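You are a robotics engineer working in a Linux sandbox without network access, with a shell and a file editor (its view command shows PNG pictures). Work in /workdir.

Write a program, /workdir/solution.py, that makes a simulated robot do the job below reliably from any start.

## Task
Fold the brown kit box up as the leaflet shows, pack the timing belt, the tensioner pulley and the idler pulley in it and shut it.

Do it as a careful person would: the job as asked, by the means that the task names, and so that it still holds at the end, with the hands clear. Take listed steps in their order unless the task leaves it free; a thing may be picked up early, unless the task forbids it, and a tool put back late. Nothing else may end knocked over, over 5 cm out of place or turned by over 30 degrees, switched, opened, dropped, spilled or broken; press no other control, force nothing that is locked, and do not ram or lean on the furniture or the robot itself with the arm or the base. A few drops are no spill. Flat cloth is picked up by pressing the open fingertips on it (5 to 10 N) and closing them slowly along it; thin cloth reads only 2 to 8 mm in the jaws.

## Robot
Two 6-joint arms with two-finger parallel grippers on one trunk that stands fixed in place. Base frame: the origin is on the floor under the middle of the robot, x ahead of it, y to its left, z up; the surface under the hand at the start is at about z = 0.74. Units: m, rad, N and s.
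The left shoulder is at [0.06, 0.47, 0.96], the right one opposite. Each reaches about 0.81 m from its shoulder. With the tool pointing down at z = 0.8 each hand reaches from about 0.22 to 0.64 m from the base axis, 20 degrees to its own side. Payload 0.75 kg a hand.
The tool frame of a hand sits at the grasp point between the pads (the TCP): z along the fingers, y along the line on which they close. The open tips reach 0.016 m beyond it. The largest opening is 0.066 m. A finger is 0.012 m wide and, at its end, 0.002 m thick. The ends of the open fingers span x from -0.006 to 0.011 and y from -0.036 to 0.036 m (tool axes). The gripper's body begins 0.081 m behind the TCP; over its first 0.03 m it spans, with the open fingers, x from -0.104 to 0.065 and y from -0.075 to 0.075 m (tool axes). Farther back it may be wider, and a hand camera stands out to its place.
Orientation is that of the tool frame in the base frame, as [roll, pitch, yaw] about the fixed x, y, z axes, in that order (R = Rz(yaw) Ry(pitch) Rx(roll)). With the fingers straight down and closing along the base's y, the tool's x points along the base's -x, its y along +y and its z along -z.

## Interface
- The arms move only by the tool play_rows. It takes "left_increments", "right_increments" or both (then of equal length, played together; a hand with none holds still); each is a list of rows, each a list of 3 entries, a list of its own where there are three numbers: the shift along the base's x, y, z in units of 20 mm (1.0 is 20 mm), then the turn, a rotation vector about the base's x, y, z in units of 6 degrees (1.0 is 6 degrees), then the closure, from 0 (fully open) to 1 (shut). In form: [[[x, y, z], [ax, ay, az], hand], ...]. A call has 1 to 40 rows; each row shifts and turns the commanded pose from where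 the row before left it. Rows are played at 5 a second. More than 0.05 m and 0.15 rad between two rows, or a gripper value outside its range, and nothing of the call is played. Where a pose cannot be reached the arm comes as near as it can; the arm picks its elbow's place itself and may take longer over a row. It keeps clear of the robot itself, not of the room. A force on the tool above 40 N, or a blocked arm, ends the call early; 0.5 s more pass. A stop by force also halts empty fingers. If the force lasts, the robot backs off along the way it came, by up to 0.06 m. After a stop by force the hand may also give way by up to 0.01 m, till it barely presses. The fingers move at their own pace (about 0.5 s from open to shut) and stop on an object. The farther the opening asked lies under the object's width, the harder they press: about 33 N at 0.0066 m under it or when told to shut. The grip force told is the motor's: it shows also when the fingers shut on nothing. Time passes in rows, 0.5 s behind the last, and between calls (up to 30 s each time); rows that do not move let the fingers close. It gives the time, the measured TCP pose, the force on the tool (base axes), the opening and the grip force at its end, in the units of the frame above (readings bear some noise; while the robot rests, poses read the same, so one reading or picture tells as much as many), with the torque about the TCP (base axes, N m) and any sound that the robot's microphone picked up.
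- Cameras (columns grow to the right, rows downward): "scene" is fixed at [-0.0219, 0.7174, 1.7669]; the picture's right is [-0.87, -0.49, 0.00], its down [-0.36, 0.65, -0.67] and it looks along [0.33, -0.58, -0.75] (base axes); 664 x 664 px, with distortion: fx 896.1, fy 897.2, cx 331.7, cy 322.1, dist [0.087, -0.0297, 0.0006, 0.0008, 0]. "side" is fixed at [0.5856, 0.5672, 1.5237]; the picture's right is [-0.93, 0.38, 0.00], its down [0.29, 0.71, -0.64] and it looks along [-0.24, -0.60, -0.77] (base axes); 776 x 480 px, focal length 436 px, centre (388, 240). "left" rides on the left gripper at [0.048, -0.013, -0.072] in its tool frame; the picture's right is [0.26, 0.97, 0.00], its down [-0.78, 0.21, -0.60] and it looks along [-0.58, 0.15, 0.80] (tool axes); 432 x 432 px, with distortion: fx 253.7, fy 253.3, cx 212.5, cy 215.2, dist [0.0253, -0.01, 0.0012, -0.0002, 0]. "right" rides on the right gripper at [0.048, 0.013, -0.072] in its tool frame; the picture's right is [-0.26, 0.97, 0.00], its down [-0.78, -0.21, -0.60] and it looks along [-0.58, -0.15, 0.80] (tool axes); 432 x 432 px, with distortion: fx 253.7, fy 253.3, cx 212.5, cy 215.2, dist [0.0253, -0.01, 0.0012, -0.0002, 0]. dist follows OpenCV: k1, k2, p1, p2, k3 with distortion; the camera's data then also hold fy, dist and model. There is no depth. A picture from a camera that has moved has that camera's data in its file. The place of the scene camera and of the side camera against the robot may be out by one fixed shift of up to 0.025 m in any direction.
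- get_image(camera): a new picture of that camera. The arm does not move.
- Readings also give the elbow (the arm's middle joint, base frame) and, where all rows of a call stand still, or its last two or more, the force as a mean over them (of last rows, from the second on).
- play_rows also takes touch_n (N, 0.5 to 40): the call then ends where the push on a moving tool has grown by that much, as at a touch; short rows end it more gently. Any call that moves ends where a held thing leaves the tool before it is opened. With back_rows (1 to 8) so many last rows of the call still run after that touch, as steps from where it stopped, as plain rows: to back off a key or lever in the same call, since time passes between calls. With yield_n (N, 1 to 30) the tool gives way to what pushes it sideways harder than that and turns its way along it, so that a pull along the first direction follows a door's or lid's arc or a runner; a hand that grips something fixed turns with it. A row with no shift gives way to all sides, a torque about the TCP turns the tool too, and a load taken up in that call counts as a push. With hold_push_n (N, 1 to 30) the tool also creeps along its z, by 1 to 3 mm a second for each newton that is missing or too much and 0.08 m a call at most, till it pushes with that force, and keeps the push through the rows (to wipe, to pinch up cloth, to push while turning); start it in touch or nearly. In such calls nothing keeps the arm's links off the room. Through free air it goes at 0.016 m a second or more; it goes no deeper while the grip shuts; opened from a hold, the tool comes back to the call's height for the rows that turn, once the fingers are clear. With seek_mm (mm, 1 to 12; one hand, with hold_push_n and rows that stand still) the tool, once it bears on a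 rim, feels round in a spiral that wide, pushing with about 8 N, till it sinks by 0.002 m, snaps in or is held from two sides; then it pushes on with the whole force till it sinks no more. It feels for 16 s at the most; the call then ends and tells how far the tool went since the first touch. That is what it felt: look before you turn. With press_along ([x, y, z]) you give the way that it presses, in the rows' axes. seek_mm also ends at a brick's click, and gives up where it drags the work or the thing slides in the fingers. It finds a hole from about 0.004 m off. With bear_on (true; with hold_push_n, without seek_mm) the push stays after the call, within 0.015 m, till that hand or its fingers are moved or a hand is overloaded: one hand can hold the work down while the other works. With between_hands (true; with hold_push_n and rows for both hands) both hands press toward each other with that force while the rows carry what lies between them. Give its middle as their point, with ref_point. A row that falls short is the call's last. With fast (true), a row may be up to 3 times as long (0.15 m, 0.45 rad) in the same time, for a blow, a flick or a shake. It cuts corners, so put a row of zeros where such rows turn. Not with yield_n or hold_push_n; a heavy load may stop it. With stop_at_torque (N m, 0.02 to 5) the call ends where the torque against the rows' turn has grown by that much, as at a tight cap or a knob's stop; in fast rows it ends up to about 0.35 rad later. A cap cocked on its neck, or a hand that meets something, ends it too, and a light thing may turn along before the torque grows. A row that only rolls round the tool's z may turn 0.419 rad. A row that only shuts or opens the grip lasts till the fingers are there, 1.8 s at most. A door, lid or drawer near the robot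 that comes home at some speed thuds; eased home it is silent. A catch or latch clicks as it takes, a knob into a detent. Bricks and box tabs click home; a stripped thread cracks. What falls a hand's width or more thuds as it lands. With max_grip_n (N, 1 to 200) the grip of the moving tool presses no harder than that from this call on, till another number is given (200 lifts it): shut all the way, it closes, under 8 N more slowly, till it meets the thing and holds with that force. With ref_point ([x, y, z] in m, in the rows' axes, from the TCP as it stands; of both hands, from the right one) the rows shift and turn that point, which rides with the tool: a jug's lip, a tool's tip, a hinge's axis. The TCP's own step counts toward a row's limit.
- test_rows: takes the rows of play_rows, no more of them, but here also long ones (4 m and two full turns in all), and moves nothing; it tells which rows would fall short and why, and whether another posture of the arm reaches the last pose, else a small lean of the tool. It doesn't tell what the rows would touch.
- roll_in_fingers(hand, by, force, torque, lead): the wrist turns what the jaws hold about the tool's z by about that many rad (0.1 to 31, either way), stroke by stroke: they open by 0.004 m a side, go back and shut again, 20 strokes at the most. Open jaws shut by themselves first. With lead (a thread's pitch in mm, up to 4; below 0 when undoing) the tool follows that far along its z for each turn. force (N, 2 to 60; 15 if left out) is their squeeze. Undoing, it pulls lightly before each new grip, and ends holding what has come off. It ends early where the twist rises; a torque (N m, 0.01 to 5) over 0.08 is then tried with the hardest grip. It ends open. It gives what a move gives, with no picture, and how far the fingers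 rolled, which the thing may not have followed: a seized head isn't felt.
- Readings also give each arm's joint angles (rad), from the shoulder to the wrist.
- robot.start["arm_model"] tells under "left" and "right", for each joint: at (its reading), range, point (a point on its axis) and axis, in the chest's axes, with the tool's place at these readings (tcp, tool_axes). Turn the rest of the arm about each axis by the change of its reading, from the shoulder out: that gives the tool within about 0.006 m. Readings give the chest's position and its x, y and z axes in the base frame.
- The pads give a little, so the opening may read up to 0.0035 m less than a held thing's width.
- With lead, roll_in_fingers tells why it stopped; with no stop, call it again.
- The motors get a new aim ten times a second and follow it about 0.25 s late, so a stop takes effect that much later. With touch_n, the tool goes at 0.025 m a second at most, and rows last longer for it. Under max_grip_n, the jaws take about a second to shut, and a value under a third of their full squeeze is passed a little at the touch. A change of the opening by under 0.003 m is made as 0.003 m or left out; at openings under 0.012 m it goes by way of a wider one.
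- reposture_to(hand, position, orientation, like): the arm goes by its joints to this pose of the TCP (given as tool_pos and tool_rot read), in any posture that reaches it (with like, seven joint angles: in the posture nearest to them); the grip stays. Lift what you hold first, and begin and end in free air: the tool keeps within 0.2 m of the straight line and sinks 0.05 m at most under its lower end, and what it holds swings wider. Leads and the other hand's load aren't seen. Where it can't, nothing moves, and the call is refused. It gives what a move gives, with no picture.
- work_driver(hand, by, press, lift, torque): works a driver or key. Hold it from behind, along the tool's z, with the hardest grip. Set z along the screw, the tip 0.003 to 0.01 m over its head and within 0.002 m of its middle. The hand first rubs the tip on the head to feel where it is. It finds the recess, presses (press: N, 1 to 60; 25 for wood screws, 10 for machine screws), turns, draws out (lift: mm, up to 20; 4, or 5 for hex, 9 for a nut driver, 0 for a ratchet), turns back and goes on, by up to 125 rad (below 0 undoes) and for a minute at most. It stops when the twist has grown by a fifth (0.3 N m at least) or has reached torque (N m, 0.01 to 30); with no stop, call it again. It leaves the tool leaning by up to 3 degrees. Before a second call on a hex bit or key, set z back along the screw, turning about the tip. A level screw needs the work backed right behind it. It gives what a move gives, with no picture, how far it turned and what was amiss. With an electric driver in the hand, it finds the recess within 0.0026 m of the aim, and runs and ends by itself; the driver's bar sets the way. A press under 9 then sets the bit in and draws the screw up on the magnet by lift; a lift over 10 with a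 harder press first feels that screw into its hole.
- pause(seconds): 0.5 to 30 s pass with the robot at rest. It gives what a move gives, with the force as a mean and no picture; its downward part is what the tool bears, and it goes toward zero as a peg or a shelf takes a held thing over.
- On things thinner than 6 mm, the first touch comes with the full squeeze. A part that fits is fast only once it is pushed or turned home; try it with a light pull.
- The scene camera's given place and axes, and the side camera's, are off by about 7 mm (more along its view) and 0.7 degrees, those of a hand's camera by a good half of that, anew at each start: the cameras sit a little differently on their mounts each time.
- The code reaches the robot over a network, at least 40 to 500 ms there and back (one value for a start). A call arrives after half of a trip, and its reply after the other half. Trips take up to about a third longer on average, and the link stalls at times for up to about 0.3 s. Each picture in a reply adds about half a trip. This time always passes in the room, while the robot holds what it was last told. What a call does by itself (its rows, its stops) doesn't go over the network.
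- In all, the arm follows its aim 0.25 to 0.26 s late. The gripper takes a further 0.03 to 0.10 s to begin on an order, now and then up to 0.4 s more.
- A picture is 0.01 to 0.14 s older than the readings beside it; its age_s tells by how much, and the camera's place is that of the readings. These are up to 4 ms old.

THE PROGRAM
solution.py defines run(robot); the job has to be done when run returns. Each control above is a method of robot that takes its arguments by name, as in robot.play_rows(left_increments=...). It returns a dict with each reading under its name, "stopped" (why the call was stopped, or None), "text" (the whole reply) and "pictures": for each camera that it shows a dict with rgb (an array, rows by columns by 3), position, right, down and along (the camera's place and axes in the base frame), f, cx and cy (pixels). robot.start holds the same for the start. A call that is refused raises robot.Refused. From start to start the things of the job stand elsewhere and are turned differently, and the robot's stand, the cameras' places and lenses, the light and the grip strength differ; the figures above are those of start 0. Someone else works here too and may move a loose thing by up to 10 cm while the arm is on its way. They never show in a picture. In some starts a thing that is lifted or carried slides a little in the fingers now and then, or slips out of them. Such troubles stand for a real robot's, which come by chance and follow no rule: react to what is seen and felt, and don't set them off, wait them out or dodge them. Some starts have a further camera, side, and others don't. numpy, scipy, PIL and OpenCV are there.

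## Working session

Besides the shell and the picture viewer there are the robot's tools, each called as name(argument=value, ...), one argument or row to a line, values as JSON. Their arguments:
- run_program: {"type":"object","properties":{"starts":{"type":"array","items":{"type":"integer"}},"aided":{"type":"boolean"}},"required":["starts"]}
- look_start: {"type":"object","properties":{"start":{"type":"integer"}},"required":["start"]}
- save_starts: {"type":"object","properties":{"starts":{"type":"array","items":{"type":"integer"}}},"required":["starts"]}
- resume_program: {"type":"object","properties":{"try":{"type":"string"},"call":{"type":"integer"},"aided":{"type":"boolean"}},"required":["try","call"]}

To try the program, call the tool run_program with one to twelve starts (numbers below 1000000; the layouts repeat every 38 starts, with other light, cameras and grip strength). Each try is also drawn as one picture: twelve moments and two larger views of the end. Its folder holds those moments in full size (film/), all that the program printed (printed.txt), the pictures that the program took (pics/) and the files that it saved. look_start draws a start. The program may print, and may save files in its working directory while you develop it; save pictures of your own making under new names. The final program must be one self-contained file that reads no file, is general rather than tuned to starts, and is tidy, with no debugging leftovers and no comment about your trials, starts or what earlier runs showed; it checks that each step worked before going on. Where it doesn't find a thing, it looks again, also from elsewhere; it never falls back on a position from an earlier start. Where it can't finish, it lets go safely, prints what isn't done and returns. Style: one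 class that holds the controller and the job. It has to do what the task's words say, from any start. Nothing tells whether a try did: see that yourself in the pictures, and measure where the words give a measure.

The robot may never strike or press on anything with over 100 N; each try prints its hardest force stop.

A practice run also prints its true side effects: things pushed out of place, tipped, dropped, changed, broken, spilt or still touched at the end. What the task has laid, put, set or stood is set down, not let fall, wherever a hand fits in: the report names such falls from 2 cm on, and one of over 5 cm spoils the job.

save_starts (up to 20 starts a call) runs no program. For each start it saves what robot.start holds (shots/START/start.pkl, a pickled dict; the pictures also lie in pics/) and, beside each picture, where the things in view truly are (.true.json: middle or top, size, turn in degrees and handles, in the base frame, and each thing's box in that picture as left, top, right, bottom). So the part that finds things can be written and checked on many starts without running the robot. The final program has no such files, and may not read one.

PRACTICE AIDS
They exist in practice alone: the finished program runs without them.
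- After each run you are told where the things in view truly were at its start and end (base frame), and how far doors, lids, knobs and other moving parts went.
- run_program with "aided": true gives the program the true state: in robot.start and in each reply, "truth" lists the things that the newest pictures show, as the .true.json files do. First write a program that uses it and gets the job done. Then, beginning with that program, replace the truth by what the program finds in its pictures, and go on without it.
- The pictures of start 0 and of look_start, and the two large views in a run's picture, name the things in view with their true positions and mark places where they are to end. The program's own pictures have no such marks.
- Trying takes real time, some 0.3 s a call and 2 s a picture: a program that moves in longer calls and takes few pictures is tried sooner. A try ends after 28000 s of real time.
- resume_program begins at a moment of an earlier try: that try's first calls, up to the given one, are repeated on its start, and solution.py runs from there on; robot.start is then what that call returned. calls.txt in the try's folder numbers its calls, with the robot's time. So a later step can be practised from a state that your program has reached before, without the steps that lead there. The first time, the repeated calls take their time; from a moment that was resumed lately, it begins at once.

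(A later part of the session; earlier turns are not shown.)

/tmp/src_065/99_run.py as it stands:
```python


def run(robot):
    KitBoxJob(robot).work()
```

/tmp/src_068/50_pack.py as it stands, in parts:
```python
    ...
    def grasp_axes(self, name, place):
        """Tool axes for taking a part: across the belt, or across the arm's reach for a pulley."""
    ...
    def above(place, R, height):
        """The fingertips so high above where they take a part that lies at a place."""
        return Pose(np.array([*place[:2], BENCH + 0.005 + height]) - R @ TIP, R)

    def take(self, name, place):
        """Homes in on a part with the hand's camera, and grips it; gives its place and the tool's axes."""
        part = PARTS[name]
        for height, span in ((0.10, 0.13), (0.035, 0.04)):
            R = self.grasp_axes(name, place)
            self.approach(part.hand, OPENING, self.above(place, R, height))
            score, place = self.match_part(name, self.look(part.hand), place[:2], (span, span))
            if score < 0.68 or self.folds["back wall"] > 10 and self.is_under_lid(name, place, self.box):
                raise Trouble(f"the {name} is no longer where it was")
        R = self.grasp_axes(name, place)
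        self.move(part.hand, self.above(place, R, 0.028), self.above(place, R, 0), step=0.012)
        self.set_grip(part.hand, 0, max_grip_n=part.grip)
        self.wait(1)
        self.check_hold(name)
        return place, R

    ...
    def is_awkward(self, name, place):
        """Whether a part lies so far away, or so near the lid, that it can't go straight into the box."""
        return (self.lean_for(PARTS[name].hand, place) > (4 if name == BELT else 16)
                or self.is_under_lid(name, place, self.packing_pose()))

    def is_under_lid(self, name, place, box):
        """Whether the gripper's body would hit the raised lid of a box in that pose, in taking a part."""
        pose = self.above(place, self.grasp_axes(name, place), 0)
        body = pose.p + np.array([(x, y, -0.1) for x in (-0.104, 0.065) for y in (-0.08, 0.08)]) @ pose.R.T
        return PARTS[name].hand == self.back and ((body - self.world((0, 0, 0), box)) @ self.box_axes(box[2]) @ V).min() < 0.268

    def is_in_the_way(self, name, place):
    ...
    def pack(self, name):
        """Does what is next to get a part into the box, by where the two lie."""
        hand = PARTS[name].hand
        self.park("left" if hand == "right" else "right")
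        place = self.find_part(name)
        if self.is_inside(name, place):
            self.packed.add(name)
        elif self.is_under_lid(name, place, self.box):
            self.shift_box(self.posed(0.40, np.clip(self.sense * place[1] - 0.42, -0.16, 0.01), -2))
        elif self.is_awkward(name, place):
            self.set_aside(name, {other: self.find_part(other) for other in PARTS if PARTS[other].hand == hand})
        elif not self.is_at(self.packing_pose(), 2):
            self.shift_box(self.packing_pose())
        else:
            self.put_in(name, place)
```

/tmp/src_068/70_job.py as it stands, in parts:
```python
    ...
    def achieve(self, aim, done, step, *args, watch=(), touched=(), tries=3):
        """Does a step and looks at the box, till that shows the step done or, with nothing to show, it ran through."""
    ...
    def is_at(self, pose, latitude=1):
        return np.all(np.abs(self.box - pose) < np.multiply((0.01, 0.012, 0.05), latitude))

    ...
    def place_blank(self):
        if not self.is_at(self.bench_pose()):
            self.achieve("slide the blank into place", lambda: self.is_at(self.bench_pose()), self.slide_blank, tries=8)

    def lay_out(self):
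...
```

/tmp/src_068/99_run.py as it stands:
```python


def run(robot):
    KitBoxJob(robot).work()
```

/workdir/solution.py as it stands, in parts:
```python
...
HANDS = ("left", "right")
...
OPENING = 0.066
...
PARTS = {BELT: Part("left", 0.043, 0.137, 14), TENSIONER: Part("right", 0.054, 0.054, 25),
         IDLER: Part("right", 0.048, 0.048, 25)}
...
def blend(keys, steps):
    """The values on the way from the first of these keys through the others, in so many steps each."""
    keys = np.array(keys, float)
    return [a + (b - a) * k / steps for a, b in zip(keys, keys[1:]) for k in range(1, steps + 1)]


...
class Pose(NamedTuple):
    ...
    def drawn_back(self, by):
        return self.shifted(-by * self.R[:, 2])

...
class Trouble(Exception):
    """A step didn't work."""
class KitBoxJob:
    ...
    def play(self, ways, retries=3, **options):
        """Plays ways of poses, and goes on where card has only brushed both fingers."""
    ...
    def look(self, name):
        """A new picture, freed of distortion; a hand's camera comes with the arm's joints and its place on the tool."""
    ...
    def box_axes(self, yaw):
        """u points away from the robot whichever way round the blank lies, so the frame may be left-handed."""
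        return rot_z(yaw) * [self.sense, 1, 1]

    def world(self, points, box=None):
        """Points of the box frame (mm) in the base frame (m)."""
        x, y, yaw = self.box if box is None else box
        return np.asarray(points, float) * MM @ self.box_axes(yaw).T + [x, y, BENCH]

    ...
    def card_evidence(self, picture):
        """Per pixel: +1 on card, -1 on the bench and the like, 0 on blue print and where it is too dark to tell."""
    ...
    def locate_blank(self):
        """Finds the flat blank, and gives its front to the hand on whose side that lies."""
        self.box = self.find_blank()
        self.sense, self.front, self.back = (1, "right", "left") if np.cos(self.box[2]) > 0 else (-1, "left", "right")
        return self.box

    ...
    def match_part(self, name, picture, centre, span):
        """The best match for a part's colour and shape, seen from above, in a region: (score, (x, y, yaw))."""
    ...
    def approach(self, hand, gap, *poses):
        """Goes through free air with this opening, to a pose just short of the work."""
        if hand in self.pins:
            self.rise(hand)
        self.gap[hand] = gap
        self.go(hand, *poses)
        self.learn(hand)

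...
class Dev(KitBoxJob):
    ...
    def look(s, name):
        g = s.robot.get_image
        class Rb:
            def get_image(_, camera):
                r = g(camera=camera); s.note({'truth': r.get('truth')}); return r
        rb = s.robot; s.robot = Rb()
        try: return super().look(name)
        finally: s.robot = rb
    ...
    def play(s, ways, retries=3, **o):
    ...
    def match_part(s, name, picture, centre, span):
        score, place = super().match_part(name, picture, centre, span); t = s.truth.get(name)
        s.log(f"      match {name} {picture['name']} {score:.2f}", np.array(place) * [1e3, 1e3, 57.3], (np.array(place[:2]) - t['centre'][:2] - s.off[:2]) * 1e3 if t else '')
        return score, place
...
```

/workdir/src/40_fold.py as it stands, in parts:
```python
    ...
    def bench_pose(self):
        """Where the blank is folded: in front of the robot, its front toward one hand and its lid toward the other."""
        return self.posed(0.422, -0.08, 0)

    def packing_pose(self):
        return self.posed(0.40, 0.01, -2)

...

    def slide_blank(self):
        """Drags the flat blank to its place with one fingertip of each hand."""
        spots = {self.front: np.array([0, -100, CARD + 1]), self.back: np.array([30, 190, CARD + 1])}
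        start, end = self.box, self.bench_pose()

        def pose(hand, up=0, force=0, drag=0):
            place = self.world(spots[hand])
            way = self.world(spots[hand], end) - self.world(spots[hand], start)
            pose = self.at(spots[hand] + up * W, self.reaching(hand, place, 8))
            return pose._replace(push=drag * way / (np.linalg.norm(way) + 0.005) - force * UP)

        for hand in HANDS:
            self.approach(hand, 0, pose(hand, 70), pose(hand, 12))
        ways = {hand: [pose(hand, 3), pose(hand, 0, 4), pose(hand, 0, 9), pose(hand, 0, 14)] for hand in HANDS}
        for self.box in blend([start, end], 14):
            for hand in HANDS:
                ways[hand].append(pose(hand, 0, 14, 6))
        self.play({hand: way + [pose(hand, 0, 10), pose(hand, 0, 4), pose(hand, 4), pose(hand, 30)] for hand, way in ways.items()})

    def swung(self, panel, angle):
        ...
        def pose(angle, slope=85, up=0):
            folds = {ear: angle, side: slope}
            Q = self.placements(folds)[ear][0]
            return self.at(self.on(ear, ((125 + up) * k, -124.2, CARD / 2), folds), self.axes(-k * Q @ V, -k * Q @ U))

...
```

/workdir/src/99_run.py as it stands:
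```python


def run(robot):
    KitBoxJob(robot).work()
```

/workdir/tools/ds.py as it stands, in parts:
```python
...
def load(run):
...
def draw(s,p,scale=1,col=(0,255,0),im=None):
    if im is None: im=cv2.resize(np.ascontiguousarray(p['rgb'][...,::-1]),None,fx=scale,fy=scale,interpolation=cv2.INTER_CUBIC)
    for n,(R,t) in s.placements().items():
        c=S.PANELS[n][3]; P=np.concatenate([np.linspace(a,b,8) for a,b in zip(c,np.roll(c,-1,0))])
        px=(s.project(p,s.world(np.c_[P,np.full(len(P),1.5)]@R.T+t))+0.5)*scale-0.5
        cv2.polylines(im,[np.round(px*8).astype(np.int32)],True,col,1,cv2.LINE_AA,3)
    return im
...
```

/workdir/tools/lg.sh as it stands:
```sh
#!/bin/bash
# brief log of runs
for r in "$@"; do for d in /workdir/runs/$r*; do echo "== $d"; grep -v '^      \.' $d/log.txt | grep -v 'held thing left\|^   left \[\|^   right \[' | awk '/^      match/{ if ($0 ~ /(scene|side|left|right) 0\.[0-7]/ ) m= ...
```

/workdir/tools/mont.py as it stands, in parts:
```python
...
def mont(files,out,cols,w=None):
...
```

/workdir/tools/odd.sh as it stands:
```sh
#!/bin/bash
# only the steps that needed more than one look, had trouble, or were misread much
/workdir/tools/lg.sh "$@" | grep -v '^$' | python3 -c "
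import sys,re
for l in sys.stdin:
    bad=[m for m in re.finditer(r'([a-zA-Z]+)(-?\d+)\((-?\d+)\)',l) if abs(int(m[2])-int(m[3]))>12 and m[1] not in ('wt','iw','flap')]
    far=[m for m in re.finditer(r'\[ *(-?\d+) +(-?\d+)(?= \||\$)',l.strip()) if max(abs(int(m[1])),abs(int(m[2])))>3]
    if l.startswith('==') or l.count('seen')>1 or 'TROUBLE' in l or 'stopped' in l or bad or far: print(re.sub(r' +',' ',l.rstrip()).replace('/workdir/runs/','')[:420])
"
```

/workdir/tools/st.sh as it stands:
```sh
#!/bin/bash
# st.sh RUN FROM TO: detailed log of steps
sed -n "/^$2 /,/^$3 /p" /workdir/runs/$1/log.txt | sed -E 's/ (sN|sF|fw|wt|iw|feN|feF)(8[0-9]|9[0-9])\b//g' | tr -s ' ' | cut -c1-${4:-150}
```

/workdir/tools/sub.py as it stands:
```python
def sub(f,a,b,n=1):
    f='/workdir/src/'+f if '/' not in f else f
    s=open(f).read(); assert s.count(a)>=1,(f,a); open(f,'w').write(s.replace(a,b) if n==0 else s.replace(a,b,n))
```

```bash
cd /workdir; tools/odd.sh 073 2>&1 | cut -c1-330
```

```text
== 073_start390
3 slide_blank t=130 | seen [-4 -5 8] [0 0 | seen [-1 -6 3] [0 0 | seen [ 0 -4 2] [ 1 -1
8 pick_up_ear[1] t=366 | seen [1 0 0] feF0 [0 0 | seen [0 0 0] feF28 [-1 0
== 073_start557
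25 pack idler pulley t=1026 | low pulley:right:0.26 | TROUBLE the idler pulley is no longer where it was ['pack:1421', 'put_in:1401', 'transfer:1317'] | seen [0 0 0] bw34(39) lid12(7) [-1 0 | seen [0 0 0] bw35(39) lid11(7) [-1 0
== 073_start558
== 073_start559
3 slide_blank t=131 | seen [ 4 -15 2] [-1 0 | seen [ 3 -6 2] [-1 0
== 073_start562
1 survey 0.19 t=5 | TROUBLE the blank has moved ['survey:1572', 'survey:508'] | seen [-4 27 -4] [ 6 -26survey [434.9 -40.7 17.2] [-1.1 -3.7 0. ] | seen [ 0 -2 0] [0 2
2 clear_bench t=160 | low pulley:right:0.41 pulley:scene:0.27 pulley:side:0.00 pulley:right:0.43 pulley:scene:0.29 pulley:side:0.00 pulley:right:0.38 pulley:scene:0.2 | TROUBLE the tensioner pulley is no longer where it was ['clear_bench:1391', 'set_aside:1383', 'transfer:1317'] | seen [0 1 0] [0 1 | low pulley:right:0.41 pulley
== 073_start563
== 073_start564
2 clear_bench t=78 | low pulley:right:0.00 pulley:scene:0.24 pulley:side:0.38 pulley:right:0.77 pulley:right:0.68 | TROUBLE the tensioner pulley is no longer where it was ['clear_bench:1391', 'set_aside:1383', 'transfer:1317'] | seen [0 0 0] [0 1 | low pulley:right:0.00 pulley:scene:0.26 pulley:side:0.39 pulley:right:0.78 pulley
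== 073_start566
3 slide_blank t=134 | seen [ 4 -23 4] [-2 0 | seen [ 3 -10 2] [-2 1
8 pick_up_ear[1] t=376 | seen [0 0 0] feF8 [-1 0 | seen [0 0 0] feF28 [-1 0
20 pinch_wing[1] t=903 | seen [-6 -1 3] bw36(40) lid10(6) wN77(80) wF86 [-2 1 | seen [-2 -1 1] wF92 [-2 -1
== 073_start568
24 pack tensioner pulley t=1072 | low pulley:right:0.01 | TROUBLE the tensioner pulley is no longer where it was ['pack:1421', 'put_in:1401', 'transfer:1317'] | seen [0 0 0] bw40 lid4 [-2 0 | low pulley:right:0.00 pulley:scene:0.44 | seen [0 0 0] bw40 lid4 [-2 0
== 073_start569
3 slide_blank t=137 | seen [ 2 18 -3] [0 0 | seen [-1 8 -2] [0 0
8 pick_up_ear[1] t=372 | seen [1 0 0] feF10 [0 0 | seen [2 1 1] feF28 [0 0
== 073_start593
8 pick_up_ear[1] t=337 | seen [0 0 0] feF8 [-1 -1 | seen [ 0 -1 0] feF28 [-1 1
23 pack timing belt t=999 | TROUBLE the timing belt is no longer where it was ['pack:1421', 'put_in:1401', 'transfer:1317'] | seen [0 0 0] bw40(37) lid3(7) [ 0 -1 | TROUBLE the timing belt is no longer where it was ['pack:1421', 'put_in:1401', 'transfer:1317'] | seen [0 0 0] bw41(37) lid2(7) [ 0 -1 | TROUBLE the timing belt is n
== 073_start87
3 slide_blank t=115 | seen [35 -5 12] [-1 2 | seen [23 -3 8] [-1 2 | seen [16 -2 6] [0 1 | seen [13 -3 5] [0 1 | seen [11 -4 4] [-1 2 | seen [10 -3 4] [-1 1 | seen [ 8 -3 3] [0 1 | seen [ 7 -3 3] [-1 2
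```

```bash
cd /workdir && tools/st.sh 073_start593 23 24 150 | head -14; echo; tools/st.sh 073_start87 3 4 200 | head -24; echo; sed -n '1,/^3 /p' runs/073_start562/log.txt | grep -v '^ *\.' | tr -s ' ' | cut -c1-130 | head -60;
```

```text
23 pack timing belt t=999
 match timing belt left 0.92 [470. 375. 18.] [-5.8 2.7]
 .take:1298 B[ 56.1 365.4 106.1] e[-1.2 0.1 1.1] F[-6 0 0] g66.0 | box [ 0 -2] -1 bw37 lid7 flap64 beN87 wN89 beF89 wF85
 match timing belt left 0.98 [471.5 373.5 18. ] [-4.3 1.2]
 TROUBLE the timing belt is no longer where it was ['pack:1421', 'put_in:1401', 'transfer:1317']
 .let_go:814 B[ 56.1 364.9 105.3] e[-0. -0.5 -0.9] F[ 5 -2 -1] g66.0 | box [ 0 -2] -1 bw37 lid7 flap64 beN87 wN89 beF89 wF85
 .let_go:815 B[ 56.6 362.7 151.5] e[ 0.6 -2.5 -4.7] F[ 0 0 -4] g66.0 | box [ 0 -2] -1 bw37 lid7 flap64 beN87 wN89 beF89 wF85
 .let_go:814 F[ -56.8 -487.5 222.1] e[ 0. -1.4 -0.8] F[4 1 2] g66.0 | box [ 0 -2] -1 bw37 lid7 flap64 beN87 wN89 beF89 wF85
 .let_go:815 F[ -56.3 -487.6 271.2] e[ 0.7 -1.2 -1.7] F[ 0 0 -2] g66.0 | box [ 0 -2] -1 bw37 lid7 flap64 beN87 wN89 beF89 wF85
 seen [0 0 0] bw40(37) lid3(7) [ 0 -1
 match timing belt left 0.94 [470. 375. 18.] [-5.8 2.7]
 .take:1298 B[ 56.3 364.5 104. ] e[-1. -1.3 -1. ] F[-5 2 1] g66.0 | box [ 0 -1] -1 bw37 lid7 flap64 beN87 wN89 beF89 wF85
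 match timing belt left 0.98 [471.5 373.5 18. ] [-4.3 1.2]
 TROUBLE the timing belt is no longer where it was ['pack:1421', 'put_in:1401', 'transfer:1317']

3 slide_blank t=115
 .slide_blank:849 B[ 35.6 192.7 18.2] e[5.5 2.7 2.2] F[1 0 2] g0.0 | box [-1 1] -0 
 .slide_blank:849 F[ 0.1 -100.2 14.3] e[ 0.1 -0.2 -1.7] F[1 0 1] g0.0 | box [-1 1] -0 
 .slide_blank:854 B[ 27.6 187.5 31.1] e[-2.4 -2.5 -2.9] F[ 1 1 -3] g0.0 F[ -1.9 -100.1 34.1] e[-1.9 -0.1 0.1] F[ 0 0 -3] g0.0 | box [34 -3] 11 
 seen [35 -5 12] [-1 2
 .slide_blank:849 B[ 31.3 192.1 12.8] e[ 1.2 2.1 -3.2] F[0 0 1] g0.0 | box [-1 2] -1 
 .slide_blank:849 F[ -1.5 -103. 20.1] e[-1.6 -2.9 4.1] F[1 0 2] g0.0 | box [-1 2] -1 
 .slide_blank:854 B[ 28.4 189.4 34.6] e[-1.6 -0.6 0.6] F[ 0 -1 -3] g0.0 F[ 1.3 -97.4 31.9] e[ 1.3 2.5 -2.1] F[ 0 2 -2] g0.0 | box [22 -1] 8 
 seen [23 -3 8] [-1 2
 .slide_blank:849 B[ 32.4 190.6 13.8] e[ 2.3 0.5 -2.2] F[1 0 3] g0.0 | box [-1 2] 0 
 .slide_blank:849 F[ -0.7 -101. 17.5] e[-0.8 -1. 1.5] F[ 1 -1 1] g0.0 | box [-1 2] 0 
 .slide_blank:854 B[ 29.6 189.5 34.9] e[-0.4 -0.5 0.9] F[ 1 -1 -3] g0.0 F[ -2.3 -97.3 30.9] e[-2.3 2.7 -3.1] F[ 2 1 -3] g0.0 | box [16 -1] 6 
 seen [16 -2 6] [0 1
 .slide_blank:849 B[ 31. 190.5 16.3] e[0.9 0.5 0.3] F[0 0 2] g0.0 | box [0 1] -0 
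 .slide_blank:849 F[ 1.5 -99.1 17.7] e[1.5 1. 1.7] F[1 0 1] g0.0 | box [0 1] -0 
 .slide_blank:854 B[ 30.5 191. 32. ] e[ 0.6 1. -2. ] F[ 1 0 -3] g0.0 F[ 0.6 -98.8 31.3] e[ 0.7 1.3 -2.7] F[ 0 0 -2] g0.0 | box [13 -1] 5 
 seen [13 -3 5] [0 1
 .slide_blank:849 B[ 28.8 192. 17.4] e[-1.3 2. 1.4] F[ 1 -1 2] g0.0 | box [0 1] -0 
 .slide_blank:849 F[ 0.8 -98. 18.1] e[0.8 2.1 2.1] F[1 0 2] g0.0 | box [0 1] -0 
 .slide_blank:854 B[ 30.6 191.8 32.1] e[ 0.6 1.8 -1.9] F[ 0 0 -3] g0.0 F[ -1.5 -99.9 31.2] e[-1.4 0.2 -2.8] F[ 0 -1 -3] g0.0 | box [10 -1] 4 
 seen [11 -4 4] [-1 2
 .slide_blank:849 B[ 32.8 190.1 18. ] e[2.7 0.1 2. ] F[ 0 -1 2] g0.0 | box [-1 2] -0 
 .slide_blank:849 F[ 0.5 -99.9 14.6] e[ 0.5 0.1 -1.4] F[1 0 2] g0.0 | box [-1 2] -0 
 .slide_blank:854 B[ 29.6 189.7 31.2] e[-0.5 -0.3 -2.8] F[ 0 -1 -3] g0.0 F[ 0.8 -100.3 33.5] e[ 0.8 -0.3 -0.5] F[ 1 0 -3] g0.0 | box [ 9 -1] 4 

1 survey 0.19 t=5
 TROUBLE the blank has moved ['survey:1572', 'survey:508']
 seen [-4 27 -4] [ 6 -26
survey [434.9 -40.7 17.2] [-1.1 -3.7 0. ]
 left [ -1. -3. 0.1 2.4 -3.3 1.4 3.6 -2.6 -3.9 -24.1 6.5 7.6 0.4 0.4 -2.1]
 right [ -4.7 -2. 5.7 -1. 4. -1.2 11.5 3.4 2.9 -63.8 14.6 -13.3 -0.3 -0.5 1.2]
 seen [ 0 -2 0] [0 2
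2 clear_bench t=160
 match timing belt left 0.94 [462.5 481.5 32. ] [1.6 1.2]
 match tensioner pulley right 0.88 [ 686. -304.5 0. ] [-5.9 -2.8]
 match idler pulley right 0.41 [ 506. -561. 0.] [ 165.1 -215.3]
 match idler pulley scene 0.27 [ 723.5 -592.5 0. ] [ 382.6 -246.8]
 match idler pulley side 0.00 [ 500. -270. 0.] [159.1 75.7]
 match idler pulley right 0.43 [ 338. -348. 0.] [-2.9 -2.3]
 match idler pulley scene 0.29 [ 777.5 -595.5 0. ] [ 436.6 -249.8]
 match idler pulley side 0.00 [ 500. -270. 0.] [159.1 75.7]
 match idler pulley right 0.38 [ 615.5 -595.5 0. ] [ 274.6 -249.8]
 match idler pulley scene 0.29 [ 758. -610.5 0. ] [ 417.1 -264.8]
 match idler pulley side 0.00 [ 500. -270. 0.] [159.1 75.7]
 match idler pulley right 0.97 [ 338. -346.5 0. ] [-2.9 -0.8]
 match tensioner pulley right 0.90 [ 689. -306. 0.] [-2.9 -4.3]
 match tensioner pulley right 0.00 [ 689. -306. 0.] [14.1 60.7]
 TROUBLE the tensioner pulley is no longer where it was ['clear_bench:1391', 'set_aside:1383', 'transfer:1317']
 seen [0 1 0] [0 1
 match timing belt left 0.95 [462.5 481.5 32. ] [1.6 1.2]
 match tensioner pulley right 0.87 [ 668. -369. 0.] [-6.9 -2.3]
 match idler pulley right 0.41 [ 527. -631.5 0. ] [ 186.1 -285.8]
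 match idler pulley scene 0.25 [ 330.5 -585. 0. ] [ -10.4 -239.3]
 match idler pulley side 0.38 [ 338. -343.5 0. ] [-2.9 2.2]
 match idler pulley right 0.46 [ 338. -348. 0.] [-2.9 -2.3]
 match idler pulley scene 0.27 [ 761. -544.5 0. ] [ 420.1 -198.8]
 match idler pulley side 0.34 [ 339.5 -343.5 0. ] [-1.4 2.2]
 match idler pulley right 0.38 [ 617. -595.5 0. ] [ 276.1 -249.8]
 match idler pulley scene 0.27 [ 692. -528. 0.] [ 351.1 -182.3]
 match idler pulley side 0.36 [ 338. -343.5 0. ] [-2.9 2.2]
 match idler pulley right 0.97 [ 338. -346.5 0. ] [-2.9 -0.8]
 match tensioner pulley right 0.89 [ 671. -370.5 0. ] [-3.9 -3.8]
 match tensioner pulley right 0.90 [ 671. -370.5 0. ] [-3.9 -3.8]
 match idler pulley right 0.96 [ 338. -346.5 0. ] [-2.9 -0.8]
 match idler pulley right 0.92 [ 338. -346.5 0. ] [-2.9 -0.8]
 seen [0 0 0] [0 1
3 slide_blank t=286
```

```bash
cd /workdir && sed -n '/^2 /,/^3 /p' runs/073_start564/log.txt | grep -v '^ *\.' | tr -s ' ' | cut -c1-130 | head -50; ls runs/073_start564/pics | head -80 | tr '\n' ' '
```

```text
2 clear_bench t=78
 match timing belt left 0.97 [393.5 420. -44. ] [-5.8 -1.2]
 match tensioner pulley right 0.00 [ 500. -270. 0.] [-200.3 -65.2]
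 match tensioner pulley scene 0.24 [662. 34.5 0. ] [-38.3 239.3]
 match tensioner pulley side 0.38 [449. -69. 0.] [-251.3 135.8]
 match tensioner pulley right 0.77 [ 704. -199.5 0. ] [3.7 5.3]
 match idler pulley right 0.97 [ 428. -327. 0.] [2.7 0.8]
 match tensioner pulley right 0.68 [ 704. -201. 0.] [3.7 3.8]
 TROUBLE the tensioner pulley is no longer where it was ['clear_bench:1391', 'set_aside:1383', 'transfer:1317']
 seen [0 0 0] [0 1
 match timing belt left 0.97 [393.5 420. -44. ] [-5.8 -1.2]
 match tensioner pulley right 0.00 [ 500. -270. 0.] [-200.3 -65.2]
 match tensioner pulley scene 0.26 [660.5 36. 0. ] [-39.8 240.8]
 match tensioner pulley side 0.39 [440. -76.5 0. ] [-260.3 128.3]
 match tensioner pulley right 0.78 [ 704. -199.5 0. ] [3.7 5.3]
 match idler pulley right 0.97 [ 428. -327. 0.] [2.7 0.8]
 match tensioner pulley right 0.66 [ 704. -201. 0.] [3.7 3.8]
 TROUBLE the tensioner pulley is no longer where it was ['clear_bench:1391', 'set_aside:1383', 'transfer:1317']
 seen [0 0 0] [0 1
 match timing belt left 0.97 [393.5 420. -44. ] [-5.8 -1.2]
 match tensioner pulley right 0.00 [ 500. -270. 0.] [-200.3 -65.2]
 match tensioner pulley scene 0.24 [662. 33. 0.] [-38.3 237.8]
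 match tensioner pulley side 0.38 [497. 109.5 0. ] [-203.3 314.3]
 match tensioner pulley right 0.78 [ 704. -199.5 0. ] [3.7 5.3]
 match idler pulley right 0.97 [ 428. -327. 0.] [2.7 0.8]
 match tensioner pulley right 0.68 [ 704. -201. 0.] [3.7 3.8]
 match tensioner pulley right 0.84 [ 702.5 -201. 0. ] [2.2 3.8]
 match idler pulley right 0.96 [ 428. -328.5 0. ] [ 2.7 -0.7]
 match idler pulley right 0.93 [ 428. -327. 0.] [2.7 0.8]
 seen [0 0 0] [0 1
3 slide_blank t=232
000_left.json 000_left.png 000_right.json 000_right.png 000_scene.json 000_scene.png 000_side.json 000_side.png 007_scene.json 007_scene.png 008_side.json 008_side.png 009_scene.json 009_scene.png 010_side.json 010_side.png 012_right.json 012_right.png 015_right.json 015_right.png 017_right.json 017_right.png 020_right.json 020_right.png 022_right.json 022_right.png 025_right.json 025_right.png 029_left.json 029_left.png 032_left.json 032_left.png 034_left.json 034_left.png 037_left.json 037_left.png 039_left.json 039_left.png 042_left.json 042_left.png 045_scene.json 045_scene.png 046_side.json 046_side.png 049_right.json 049_right.png 050_left.json 050_left.png 051_scene.json 051_scene.png 052_side.json 052_side.png 056_left.json 056_left.png 059_right.json 059_right.png 060_scene.json 060_scene.png 061_side.json 061_side.png 064_right.json 064_right.png 067_right.json 067_right.png 070_right.json 070_right.png 080_right.json 080_right.png 081_left.json 081_left.png 082_scene.json 082_scene.png 083_side.json 083_side.png 085_left.json 085_left.png 088_right.json 088_right.png 089_scene.json 089_scene.png 
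```

```bash
cd /workdir && cat tools/mont.py; ls runs/073_start564/pics/*_right.png | sed -n 9,22p | xargs -n1 basename | tr '\n' ' '; echo; ls runs/073_start562/pics/*_right.png | sed -n 14,26p | xargs -n1 basename | tr '\n' ' '; cat tools/ds.py | head -40
```

```text
import sys,cv2,numpy as np
def mont(files,out,cols,w=None):
    ims=[cv2.imread(f) if isinstance(f,str) else f for f in files]
    if w: ims=[cv2.resize(i,(w,int(i.shape[0]*w/i.shape[1])),interpolation=cv2.INTER_AREA if w<i.shape[1] else cv2.INTER_CUBIC) for i in ims]
    H=max(i.shape[0] for i in ims);W=max(i.shape[1] for i in ims)
    rows=(len(ims)+cols-1)//cols
    M=np.zeros((rows*H,cols*W,3),np.uint8)
    for k,i in enumerate(ims):
        M[k//cols*H:k//cols*H+i.shape[0],k%cols*W:k%cols*W+i.shape[1]]=i
    cv2.imwrite(out,M)
if __name__=='__main__':
    mont(sys.argv[4:],sys.argv[1],int(sys.argv[2]),int(sys.argv[3]) or None)
059_right.png 064_right.png 067_right.png 070_right.png 080_right.png 088_right.png 092_right.png 095_right.png 097_right.png 107_right.png 115_right.png 119_right.png 122_right.png 124_right.png 
081_right.png 103_right.png 112_right.png 114_right.png 118_right.png 122_right.png 126_right.png 129_right.png 131_right.png 141_right.png 148_right.png 150_right.png 154_right.png import sys,pickle,numpy as np,cv2,glob,copy
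sys.path.insert(0,'/workdir'); sys.path.insert(0,'/workdir/tools')
import solution as S
from mont import mont
def conv(p):
    if 'lens' not in p:
        p['lens']=K=np.array([[p['f'],0,p['cx']],[0,p.get('fy',p['f']),p['cy']],[0,0,1]])
        p['rgb']=cv2.undistort(np.ascontiguousarray(p['rgb']),K,np.zeros(5) if p.get('dist') is None else np.array(p['dist'],float)); p['position']=np.array(p['position'])
    return p
def load(run):
    D=pickle.load(open(glob.glob(f'/workdir/runs/{run}*/pics.pkl')[0],'rb'))
    for d in D: [conv(p) for p in d['pictures']]
    if 'card_colour' not in D[0]['state']:
        d=D[0]; s=job(d['state']); s.box=d['box']; cc={}
        for p in d['pictures']:
            g=np.stack([*np.meshgrid(np.linspace(-70,70,15),np.linspace(-150,300,30)),np.zeros((30,15))],-1)
            v=s.sample(s.colours(p)[2]+2,s.project(p,s.world(g))).reshape(-1,3); v=v[v.max(1)>90]; cc[p['name']]=(np.median(np.log(v[:,0]/v[:,2])),np.median(v.max(1))) if len(v) else (0.66,150)
        for d in D: d['state']['card_colour']=cc
    return D
def job(state,cls=None):
    s=(cls or S.KitBoxJob).__new__(cls or S.KitBoxJob); s.__dict__.update(copy.deepcopy(state)); s.__dict__.setdefault('locked',set(S.ROLLED) if s.count>14 else set()); return s
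def truth_job(d):
    s=job(d['state']); s.box=d['box']; s.folds.update({n:a for n,a in d['folds'].items() if np.isfinite(a)}); return s
def draw(s,p,scale=1,col=(0,255,0),im=None):
    if im is None: im=cv2.resize(np.ascontiguousarray(p['rgb'][...,::-1]),None,fx=scale,fy=scale,interpolation=cv2.INTER_CUBIC)
    for n,(R,t) in s.placements().items():
        c=S.PANELS[n][3]; P=np.concatenate([np.linspace(a,b,8) for a,b in zip(c,np.roll(c,-1,0))])
        px=(s.project(p,s.world(np.c_[P,np.full(len(P),1.5)]@R.T+t))+0.5)*scale-0.5
        cv2.polylines(im,[np.round(px*8).astype(np.int32)],True,col,1,cv2.LINE_AA,3)
    return im
def crop(s,p,im,scale,size=432):
    if p['name'] in S.HANDS: return im
    c=s.project(p,s.world((0,30,30)))*scale; r=int(p['lens'][0,0]*0.24/np.linalg.norm(s.world((0,0,0))-p['position'])*scale)
    return cv2.resize(cv2.getRectSubPix(im,(2*r,2*r),tuple(map(float,c))),(size,size),interpolation=cv2.INTER_AREA)
```

```bash
cd /workdir && A=runs/073_start564/pics; B=runs/073_start562/pics; python3 tools/mont.py v/a.png 4 330 $A/059_right.png $A/064_right.png $A/070_right.png $A/000_scene.png $B/112_right.png $B/114_right.png $B/118_right.png $B/131_right.png
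```

```text
(no output)
```

View /workdir/v/a.png

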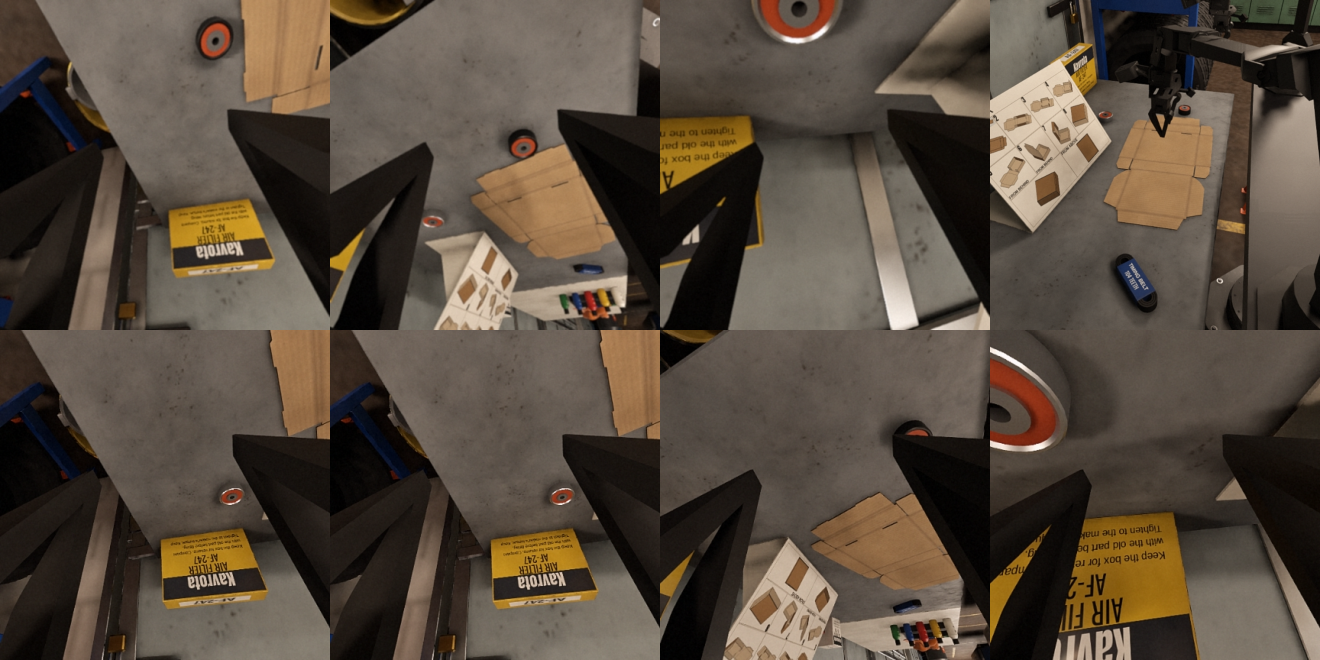

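```bash
cd /workdir && for d in runs/06[678]_* runs/073_*; do echo -n "$(basename $d) "; grep -m1 '^survey' $d/log.txt | cut -c8-28 | tr '\n' ' '; sed -n '/^3 slide/,/^4 /p' $d/log.txt | grep seen | sed -E 's/ +seen (\[[^]]*\]).*/\1/' | tr -s ' ' | tr '\n' ' '; echo; done
```

```text
066_start119 [408.  -10.1  38.5] [ [-1 -1 9] [ 1 -3 4] [ 2 -3 2] 
066_start218 [ 451.2   19.1 -180.5 [ 6 9 -1] 
066_start232 [400.6 -33.6  -0.7] [ [-1 6 -1] 
066_start44 [ 415.7   98.5 -178.2 [-2 -6 0] 
066_start50 [430.4 -91.1   8. ] [ [ 4 -6 4] [ 1 -4 2] 
066_start66 [ 450.5   19.8 -180.5 [ 4 8 -1] 
067_start127 [393.2 -19.8  -1.6] [ [-3 10 -2] 
067_start166 [ 427.9 -125.    -0.4 [ 3 -9 1] 
067_start208 [406.7 -84.2  37.8] [ [-7 -9 12] [ 0 -5 4] [ 0 -4 2] 
067_start250 [ 453.4 -191.6   -9.4 [ 8 -18 -1] [ 2 -5 0] 
067_start295 [ 403.6   62.8 -168.1 [-8 8 -5] [-6 6 -4] [-4 5 -2] 
067_start337 [443.6 -84.3  25.6] [ [ 8 -8 9] [ 3 -6 4] [ 2 -5 3] 
067_start377 [431.1   4.1 159.6] [ [2 4 4] [3 1 2] 
067_start390 [413.3 -51.2  30.2] [ [-5 -3 10] [-1 -4 4] [ 1 -4 2] 
067_start78 [443.6 -45.6  -6.7] [ [ 4 8 -2] 
067_start87 [476.8 -73.9  17.3] [ [39 -2 12] [20 -2 7] [13 -2 5] [ 9 -3 4] [ 6 -4 3] 
068_start295 [ 404.1   63.5 -168.2 [-5 8 -4] [-5 6 -3] 
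068_start533 [430.3 -92.4  -3.8] [ [ 3 -3 0] 
068_start535 [368.4 -72.4  -5.1] [ [-3 6 -1] 
068_start539 [447.3  34.7  -6.3] [ [ 3 17 -3] [ 1 8 -3] 
068_start540 [337.4  20.7  -2.4] [ [-7 13 -2] [-3 7 -2] 
068_start547 [ 397.  -105.2    9.5 [-2 -8 3] [-1 -8 3] 
068_start549 [408.5 -34.4  -3. ] [ [-1 9 -1] 
068_start551 [ 459.6 -163.2   17.2 [ 7 -17 5] [ 2 -8 3] 
068_start552 [396.5  10.4  24.2] [ [-1 4 4] [ 1 -1 2] 
068_start553 [481.3 -55.8  14. ] [ [15 0 5] [ 6 -4 2] 
068_start555 [472.  -80.7   5.2] [ [ 7 -3 1] 
068_start556 [405.9 -64.7   4.2] [ [-3 2 0] 
073_start390 [412.6 -52.6  30.2] [ [-4 -5 8] [-1 -6 3] [ 0 -4 2] 
073_start557 [471.6 -12.3  12.4] [ [9 7 2] 
073_start558 [440.8 -56.6   9.7] [ [ 3 -2 1] 
073_start559 [ 427.4 -155.4    0.6 [ 4 -15 2] [ 3 -6 2] 
073_start562 [434.9 -40.7  17.2] [ [ 3 -3 3] 
073_start563 [454.4 -72.8  -6.7] [ [ 4 2 -2] 
073_start564 [439.3 -89.8   4.3] [ [ 5 -4 2] 
073_start566 [ 423.1 -199.7   11.9 [ 4 -23 4] [ 3 -10 2] 
073_start568 [ 438.8 -125.1   -8.3 [ 5 -5 0] 
073_start569 [440.1  34.6  -9.2] [ [ 2 18 -3] [-1 8 -2] 
073_start593 [470.  -80.1   5.4] [ [ 8 -2 2] 
073_start87 [476.7 -74.4  17.2] [ [35 -5 12] [23 -3 8] [16 -2 6] [13 -3 5] [11 -4 4] [10 -3 4] [ 8 -3 3] [ 7 -3 3] 
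```

```bash
cd /workdir && python3 - <<'E'
import sys; sys.path.insert(0,'tools')
from sub import sub
# sliding
sub('src/40_fold.py','''    def slide_blank(self):
        """Drags the flat blank to its place with one fingertip of each hand."""''','''    def slide_blank(self, gain):
        """Drags the flat blank to its place with one fingertip of each hand; these go so many times as far, for they slip."""''')
sub('src/40_fold.py','''        ways = {hand: [pose(hand, 3), pose(hand, 0, 4), pose(hand, 0, 9), pose(hand, 0, 14)] for hand in HANDS}
        for self.box in blend([start, end], 14):
            for hand in HANDS:
                ways[hand].append(pose(hand, 0, 14, 6))
        self.play({hand: way + [pose(hand, 0, 10), pose(hand, 0, 4), pose(hand, 4), pose(hand, 30)] for hand, way in ways.items()})
''','''        ways = {hand: [pose(hand, 3), pose(hand, 0, 4), pose(hand, 0, 9)] for hand in HANDS}
        for self.box in blend([start, start + gain * (end - start)], 14):
            for hand in HANDS:
                ways[hand].append(pose(hand, 0, 9, 9))
        self.play({hand: way + [way[-1], pose(hand, 0, 7), pose(hand, 0, 3), pose(hand, 4), pose(hand, 30)]
                   for hand, way in ways.items()})
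        self.box = end
''')
sub('src/70_job.py','''            self.achieve("slide the blank into place", lambda: self.is_at(self.bench_pose()), self.slide_blank, tries=8)
''','''            gains = iter((1, 1.2, 1.6, 2, 2, 2, 2, 2))
            self.achieve("slide the blank into place", lambda: self.is_at(self.bench_pose()),
                         lambda: self.slide_blank(next(gains)), tries=8)
''')
# the lid over a part
sub('src/50_pack.py','''        for height, span in ((0.10, 0.13), (0.035, 0.04)):
            R = self.grasp_axes(name, place)
            self.approach(part.hand, OPENING, self.above(place, R, height))
            score, place = self.match_part(name, self.look(part.hand), place[:2], (span, span))
            if score < 0.68 or self.folds["back wall"] > 10 and self.is_under_lid(name, place, self.box):
                raise Trouble(f"the {name} is no longer where it was")
''','''        for distance, span in ((0.07, 0.13), (0, 0.04)):
            R = self.grasp_axes(name, place)
            self.approach(part.hand, OPENING, self.above(place, R, 0.035).drawn_back(distance))
            score, place = self.match_part(name, self.look(part.hand), place[:2], (span, span))
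            if score < 0.68:
                raise Trouble(f"the {name} is no longer where it was")
            if self.folds["back wall"] > 10 and self.room_from_lid(name, place, self.box) < 0.004:
                raise Trouble(f"the {name} lies under the lid")
''')
sub('src/50_pack.py','''                or self.is_under_lid(name, place, self.packing_pose()))

    def is_under_lid(self, name, place, box):
        """Whether the gripper's body would hit the raised lid of a box in that pose, in taking a part."""
''','''                or self.room_from_lid(name, place, self.packing_pose()) < 0.026)

    def room_from_lid(self, name, place, box):
        """How far the gripper's body stays from the raised lid of a box in that pose, in taking a part."""
        if PARTS[name].hand == self.front:
            return np.inf
''')
sub('src/50_pack.py','''        return PARTS[name].hand == self.back and ((body - self.world((0, 0, 0), box)) @ self.box_axes(box[2]) @ V).min() < 0.268
''','''        return ((body - self.world((0, 254, 0), box)) @ self.box_axes(box[2]) @ V).min()
''')
sub('src/50_pack.py','''        elif self.is_under_lid(name, place, self.box):''','''        elif self.room_from_lid(name, place, self.box) < 0.014:''')
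E
./mk.py; cat > /tmp/fb.py <<'E'
import sys,json,glob,numpy as np,cv2
sys.path.insert(0,'/workdir'); sys.path.insert(0,'/workdir/tools')
import solution as S, ds
def pic(f):
    j=json.load(open(f[:-4]+'.json')); name=f[:-4].split('_')[-1]
    j['rgb']=cv2.imread(f)[...,::-1].copy()
    return name,j
class R:
    Refused=Exception
    def __init__(s,files): s.p=dict(map(pic,files)); s.start={'pictures':s.p}
    def get_image(s,camera): return {'pictures':{camera:s.p[camera]}}
run=sys.argv[1]
sc=sorted(glob.glob(f'/workdir/runs/{run}/pics/*_scene.png')); sd=sorted(glob.glob(f'/workdir/runs/{run}/pics/*_side.png'))
ims=[]
for k in (1,2,3,5,6,7):
    s=S.KitBoxJob(R([sc[k],sd[k]])); b=s.locate_blank(); print(sc[k][-13:],b*[1e3,1e3,57.3])
    if k in (1,3):
        for n in s.fixed:
            p=s.look(n); ims.append(ds.draw(s,p)); e=s.card_evidence(p); ims.append(cv2.cvtColor(((e+1)*127).astype(np.uint8),cv2.COLOR_GRAY2BGR))
ds.mont(ims,'/workdir/v/a.png',4,400)
E
python3 /tmp/fb.py 073_start562
```

```text
007_scene.png [440. -58.  18.]
009_scene.png [440. -58.  18.]
045_scene.png [456. -54.  21.]
063_scene.png [456. -54.  21.]
065_scene.png [456. -54.  21.]
100_scene.png [456. -54.  21.]
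```

View /workdir/v/a.png

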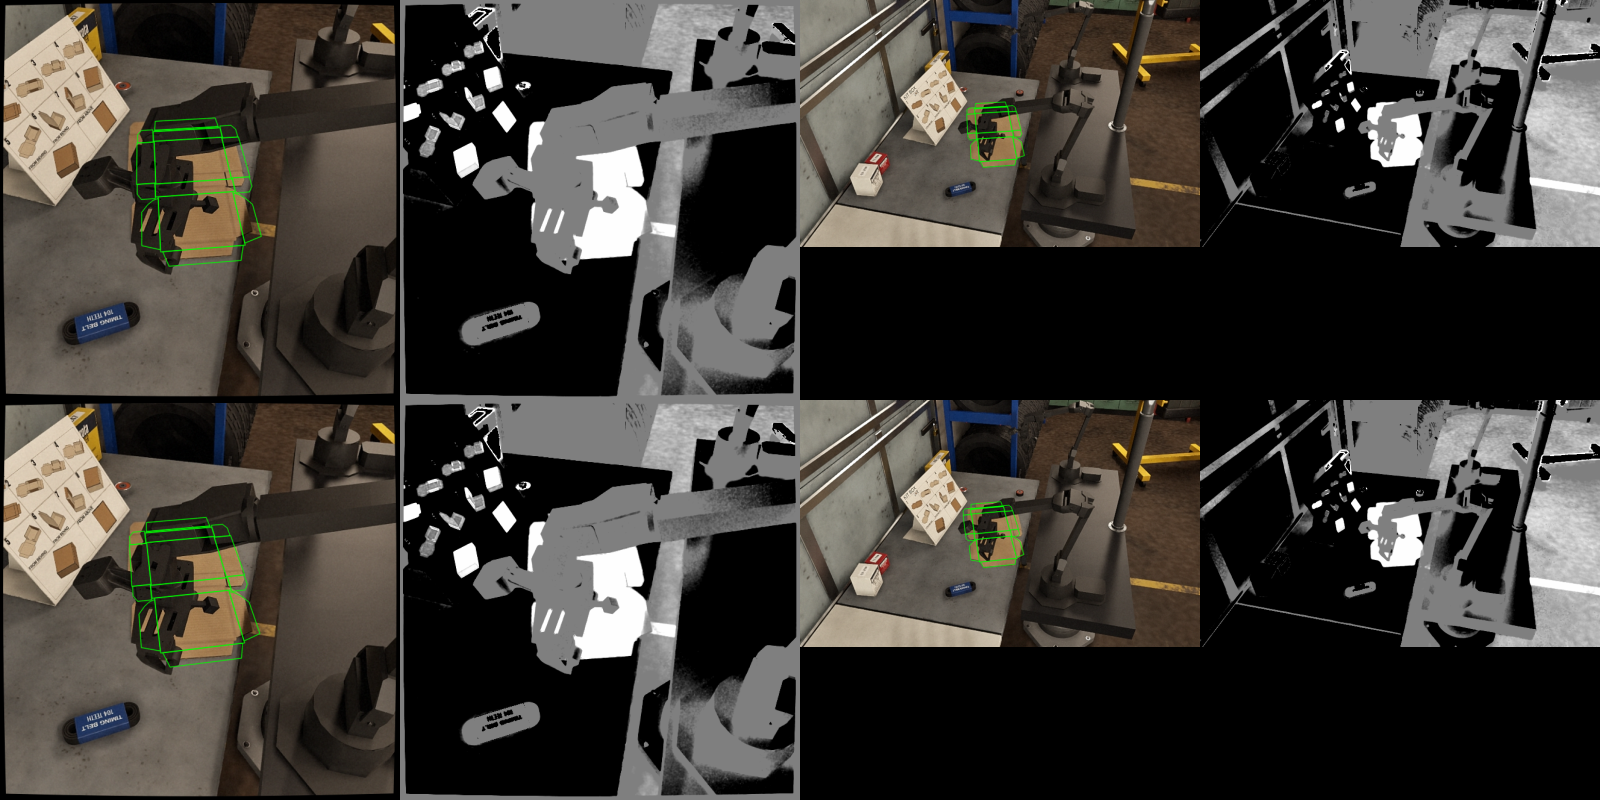

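```bash
cd /workdir && wc -l src/*.py solution.py && cat mk.py && ls runs | tail -5
```

```text
   181 src/00_head.py
   165 src/10_arm.py
   217 src/20_cam.py
    78 src/25_track.py
    56 src/27_items.py
   124 src/30_touch.py
   456 src/40_fold.py
   150 src/50_pack.py
    97 src/70_job.py
   104 src/90_dev.py
     4 src/99_run.py
  1628 solution.py
  3260 total
#!/usr/bin/env python3
"""mk.py final | [from=RUN:TAG] [exp=FILE] [CHEAT=True] [STOP=n]"""
import sys,glob,pickle,zlib,base64
src=''.join(open(f).read() for f in sorted(glob.glob('/workdir/src/[0-8]*.py')))
if sys.argv[1:]==['final']:
    src+=open('/workdir/src/99_run.py').read()
else:
    src+=open('/workdir/src/90_dev.py').read()
    for a in sys.argv[1:]:
        k,v=a.split('=')
        if k=='exp': src+=open(v).read()
        elif k=='from':
            r,tag=v.split(':'); r=glob.glob(f'/workdir/runs/{r}*')[0]
            t,st=pickle.load(open(f'{r}/state_{tag}.pkl','rb'))
            src+='\nSTATE=%r\n'%base64.b64encode(zlib.compress(pickle.dumps(st)))
            L=[l.split() for l in open(f'{r}/calls.txt')]
            print('resume',r.split('/')[-1],[l[0] for l in L if l[3]=='pause' and abs(float(l[1])-t)<0.15])
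        else: src+=f'\n{k}={v}\n'
open('/workdir/solution.py','w').write(src); compile(src,'solution.py','exec')
073_start566
073_start568
073_start569
073_start593
073_start87
```

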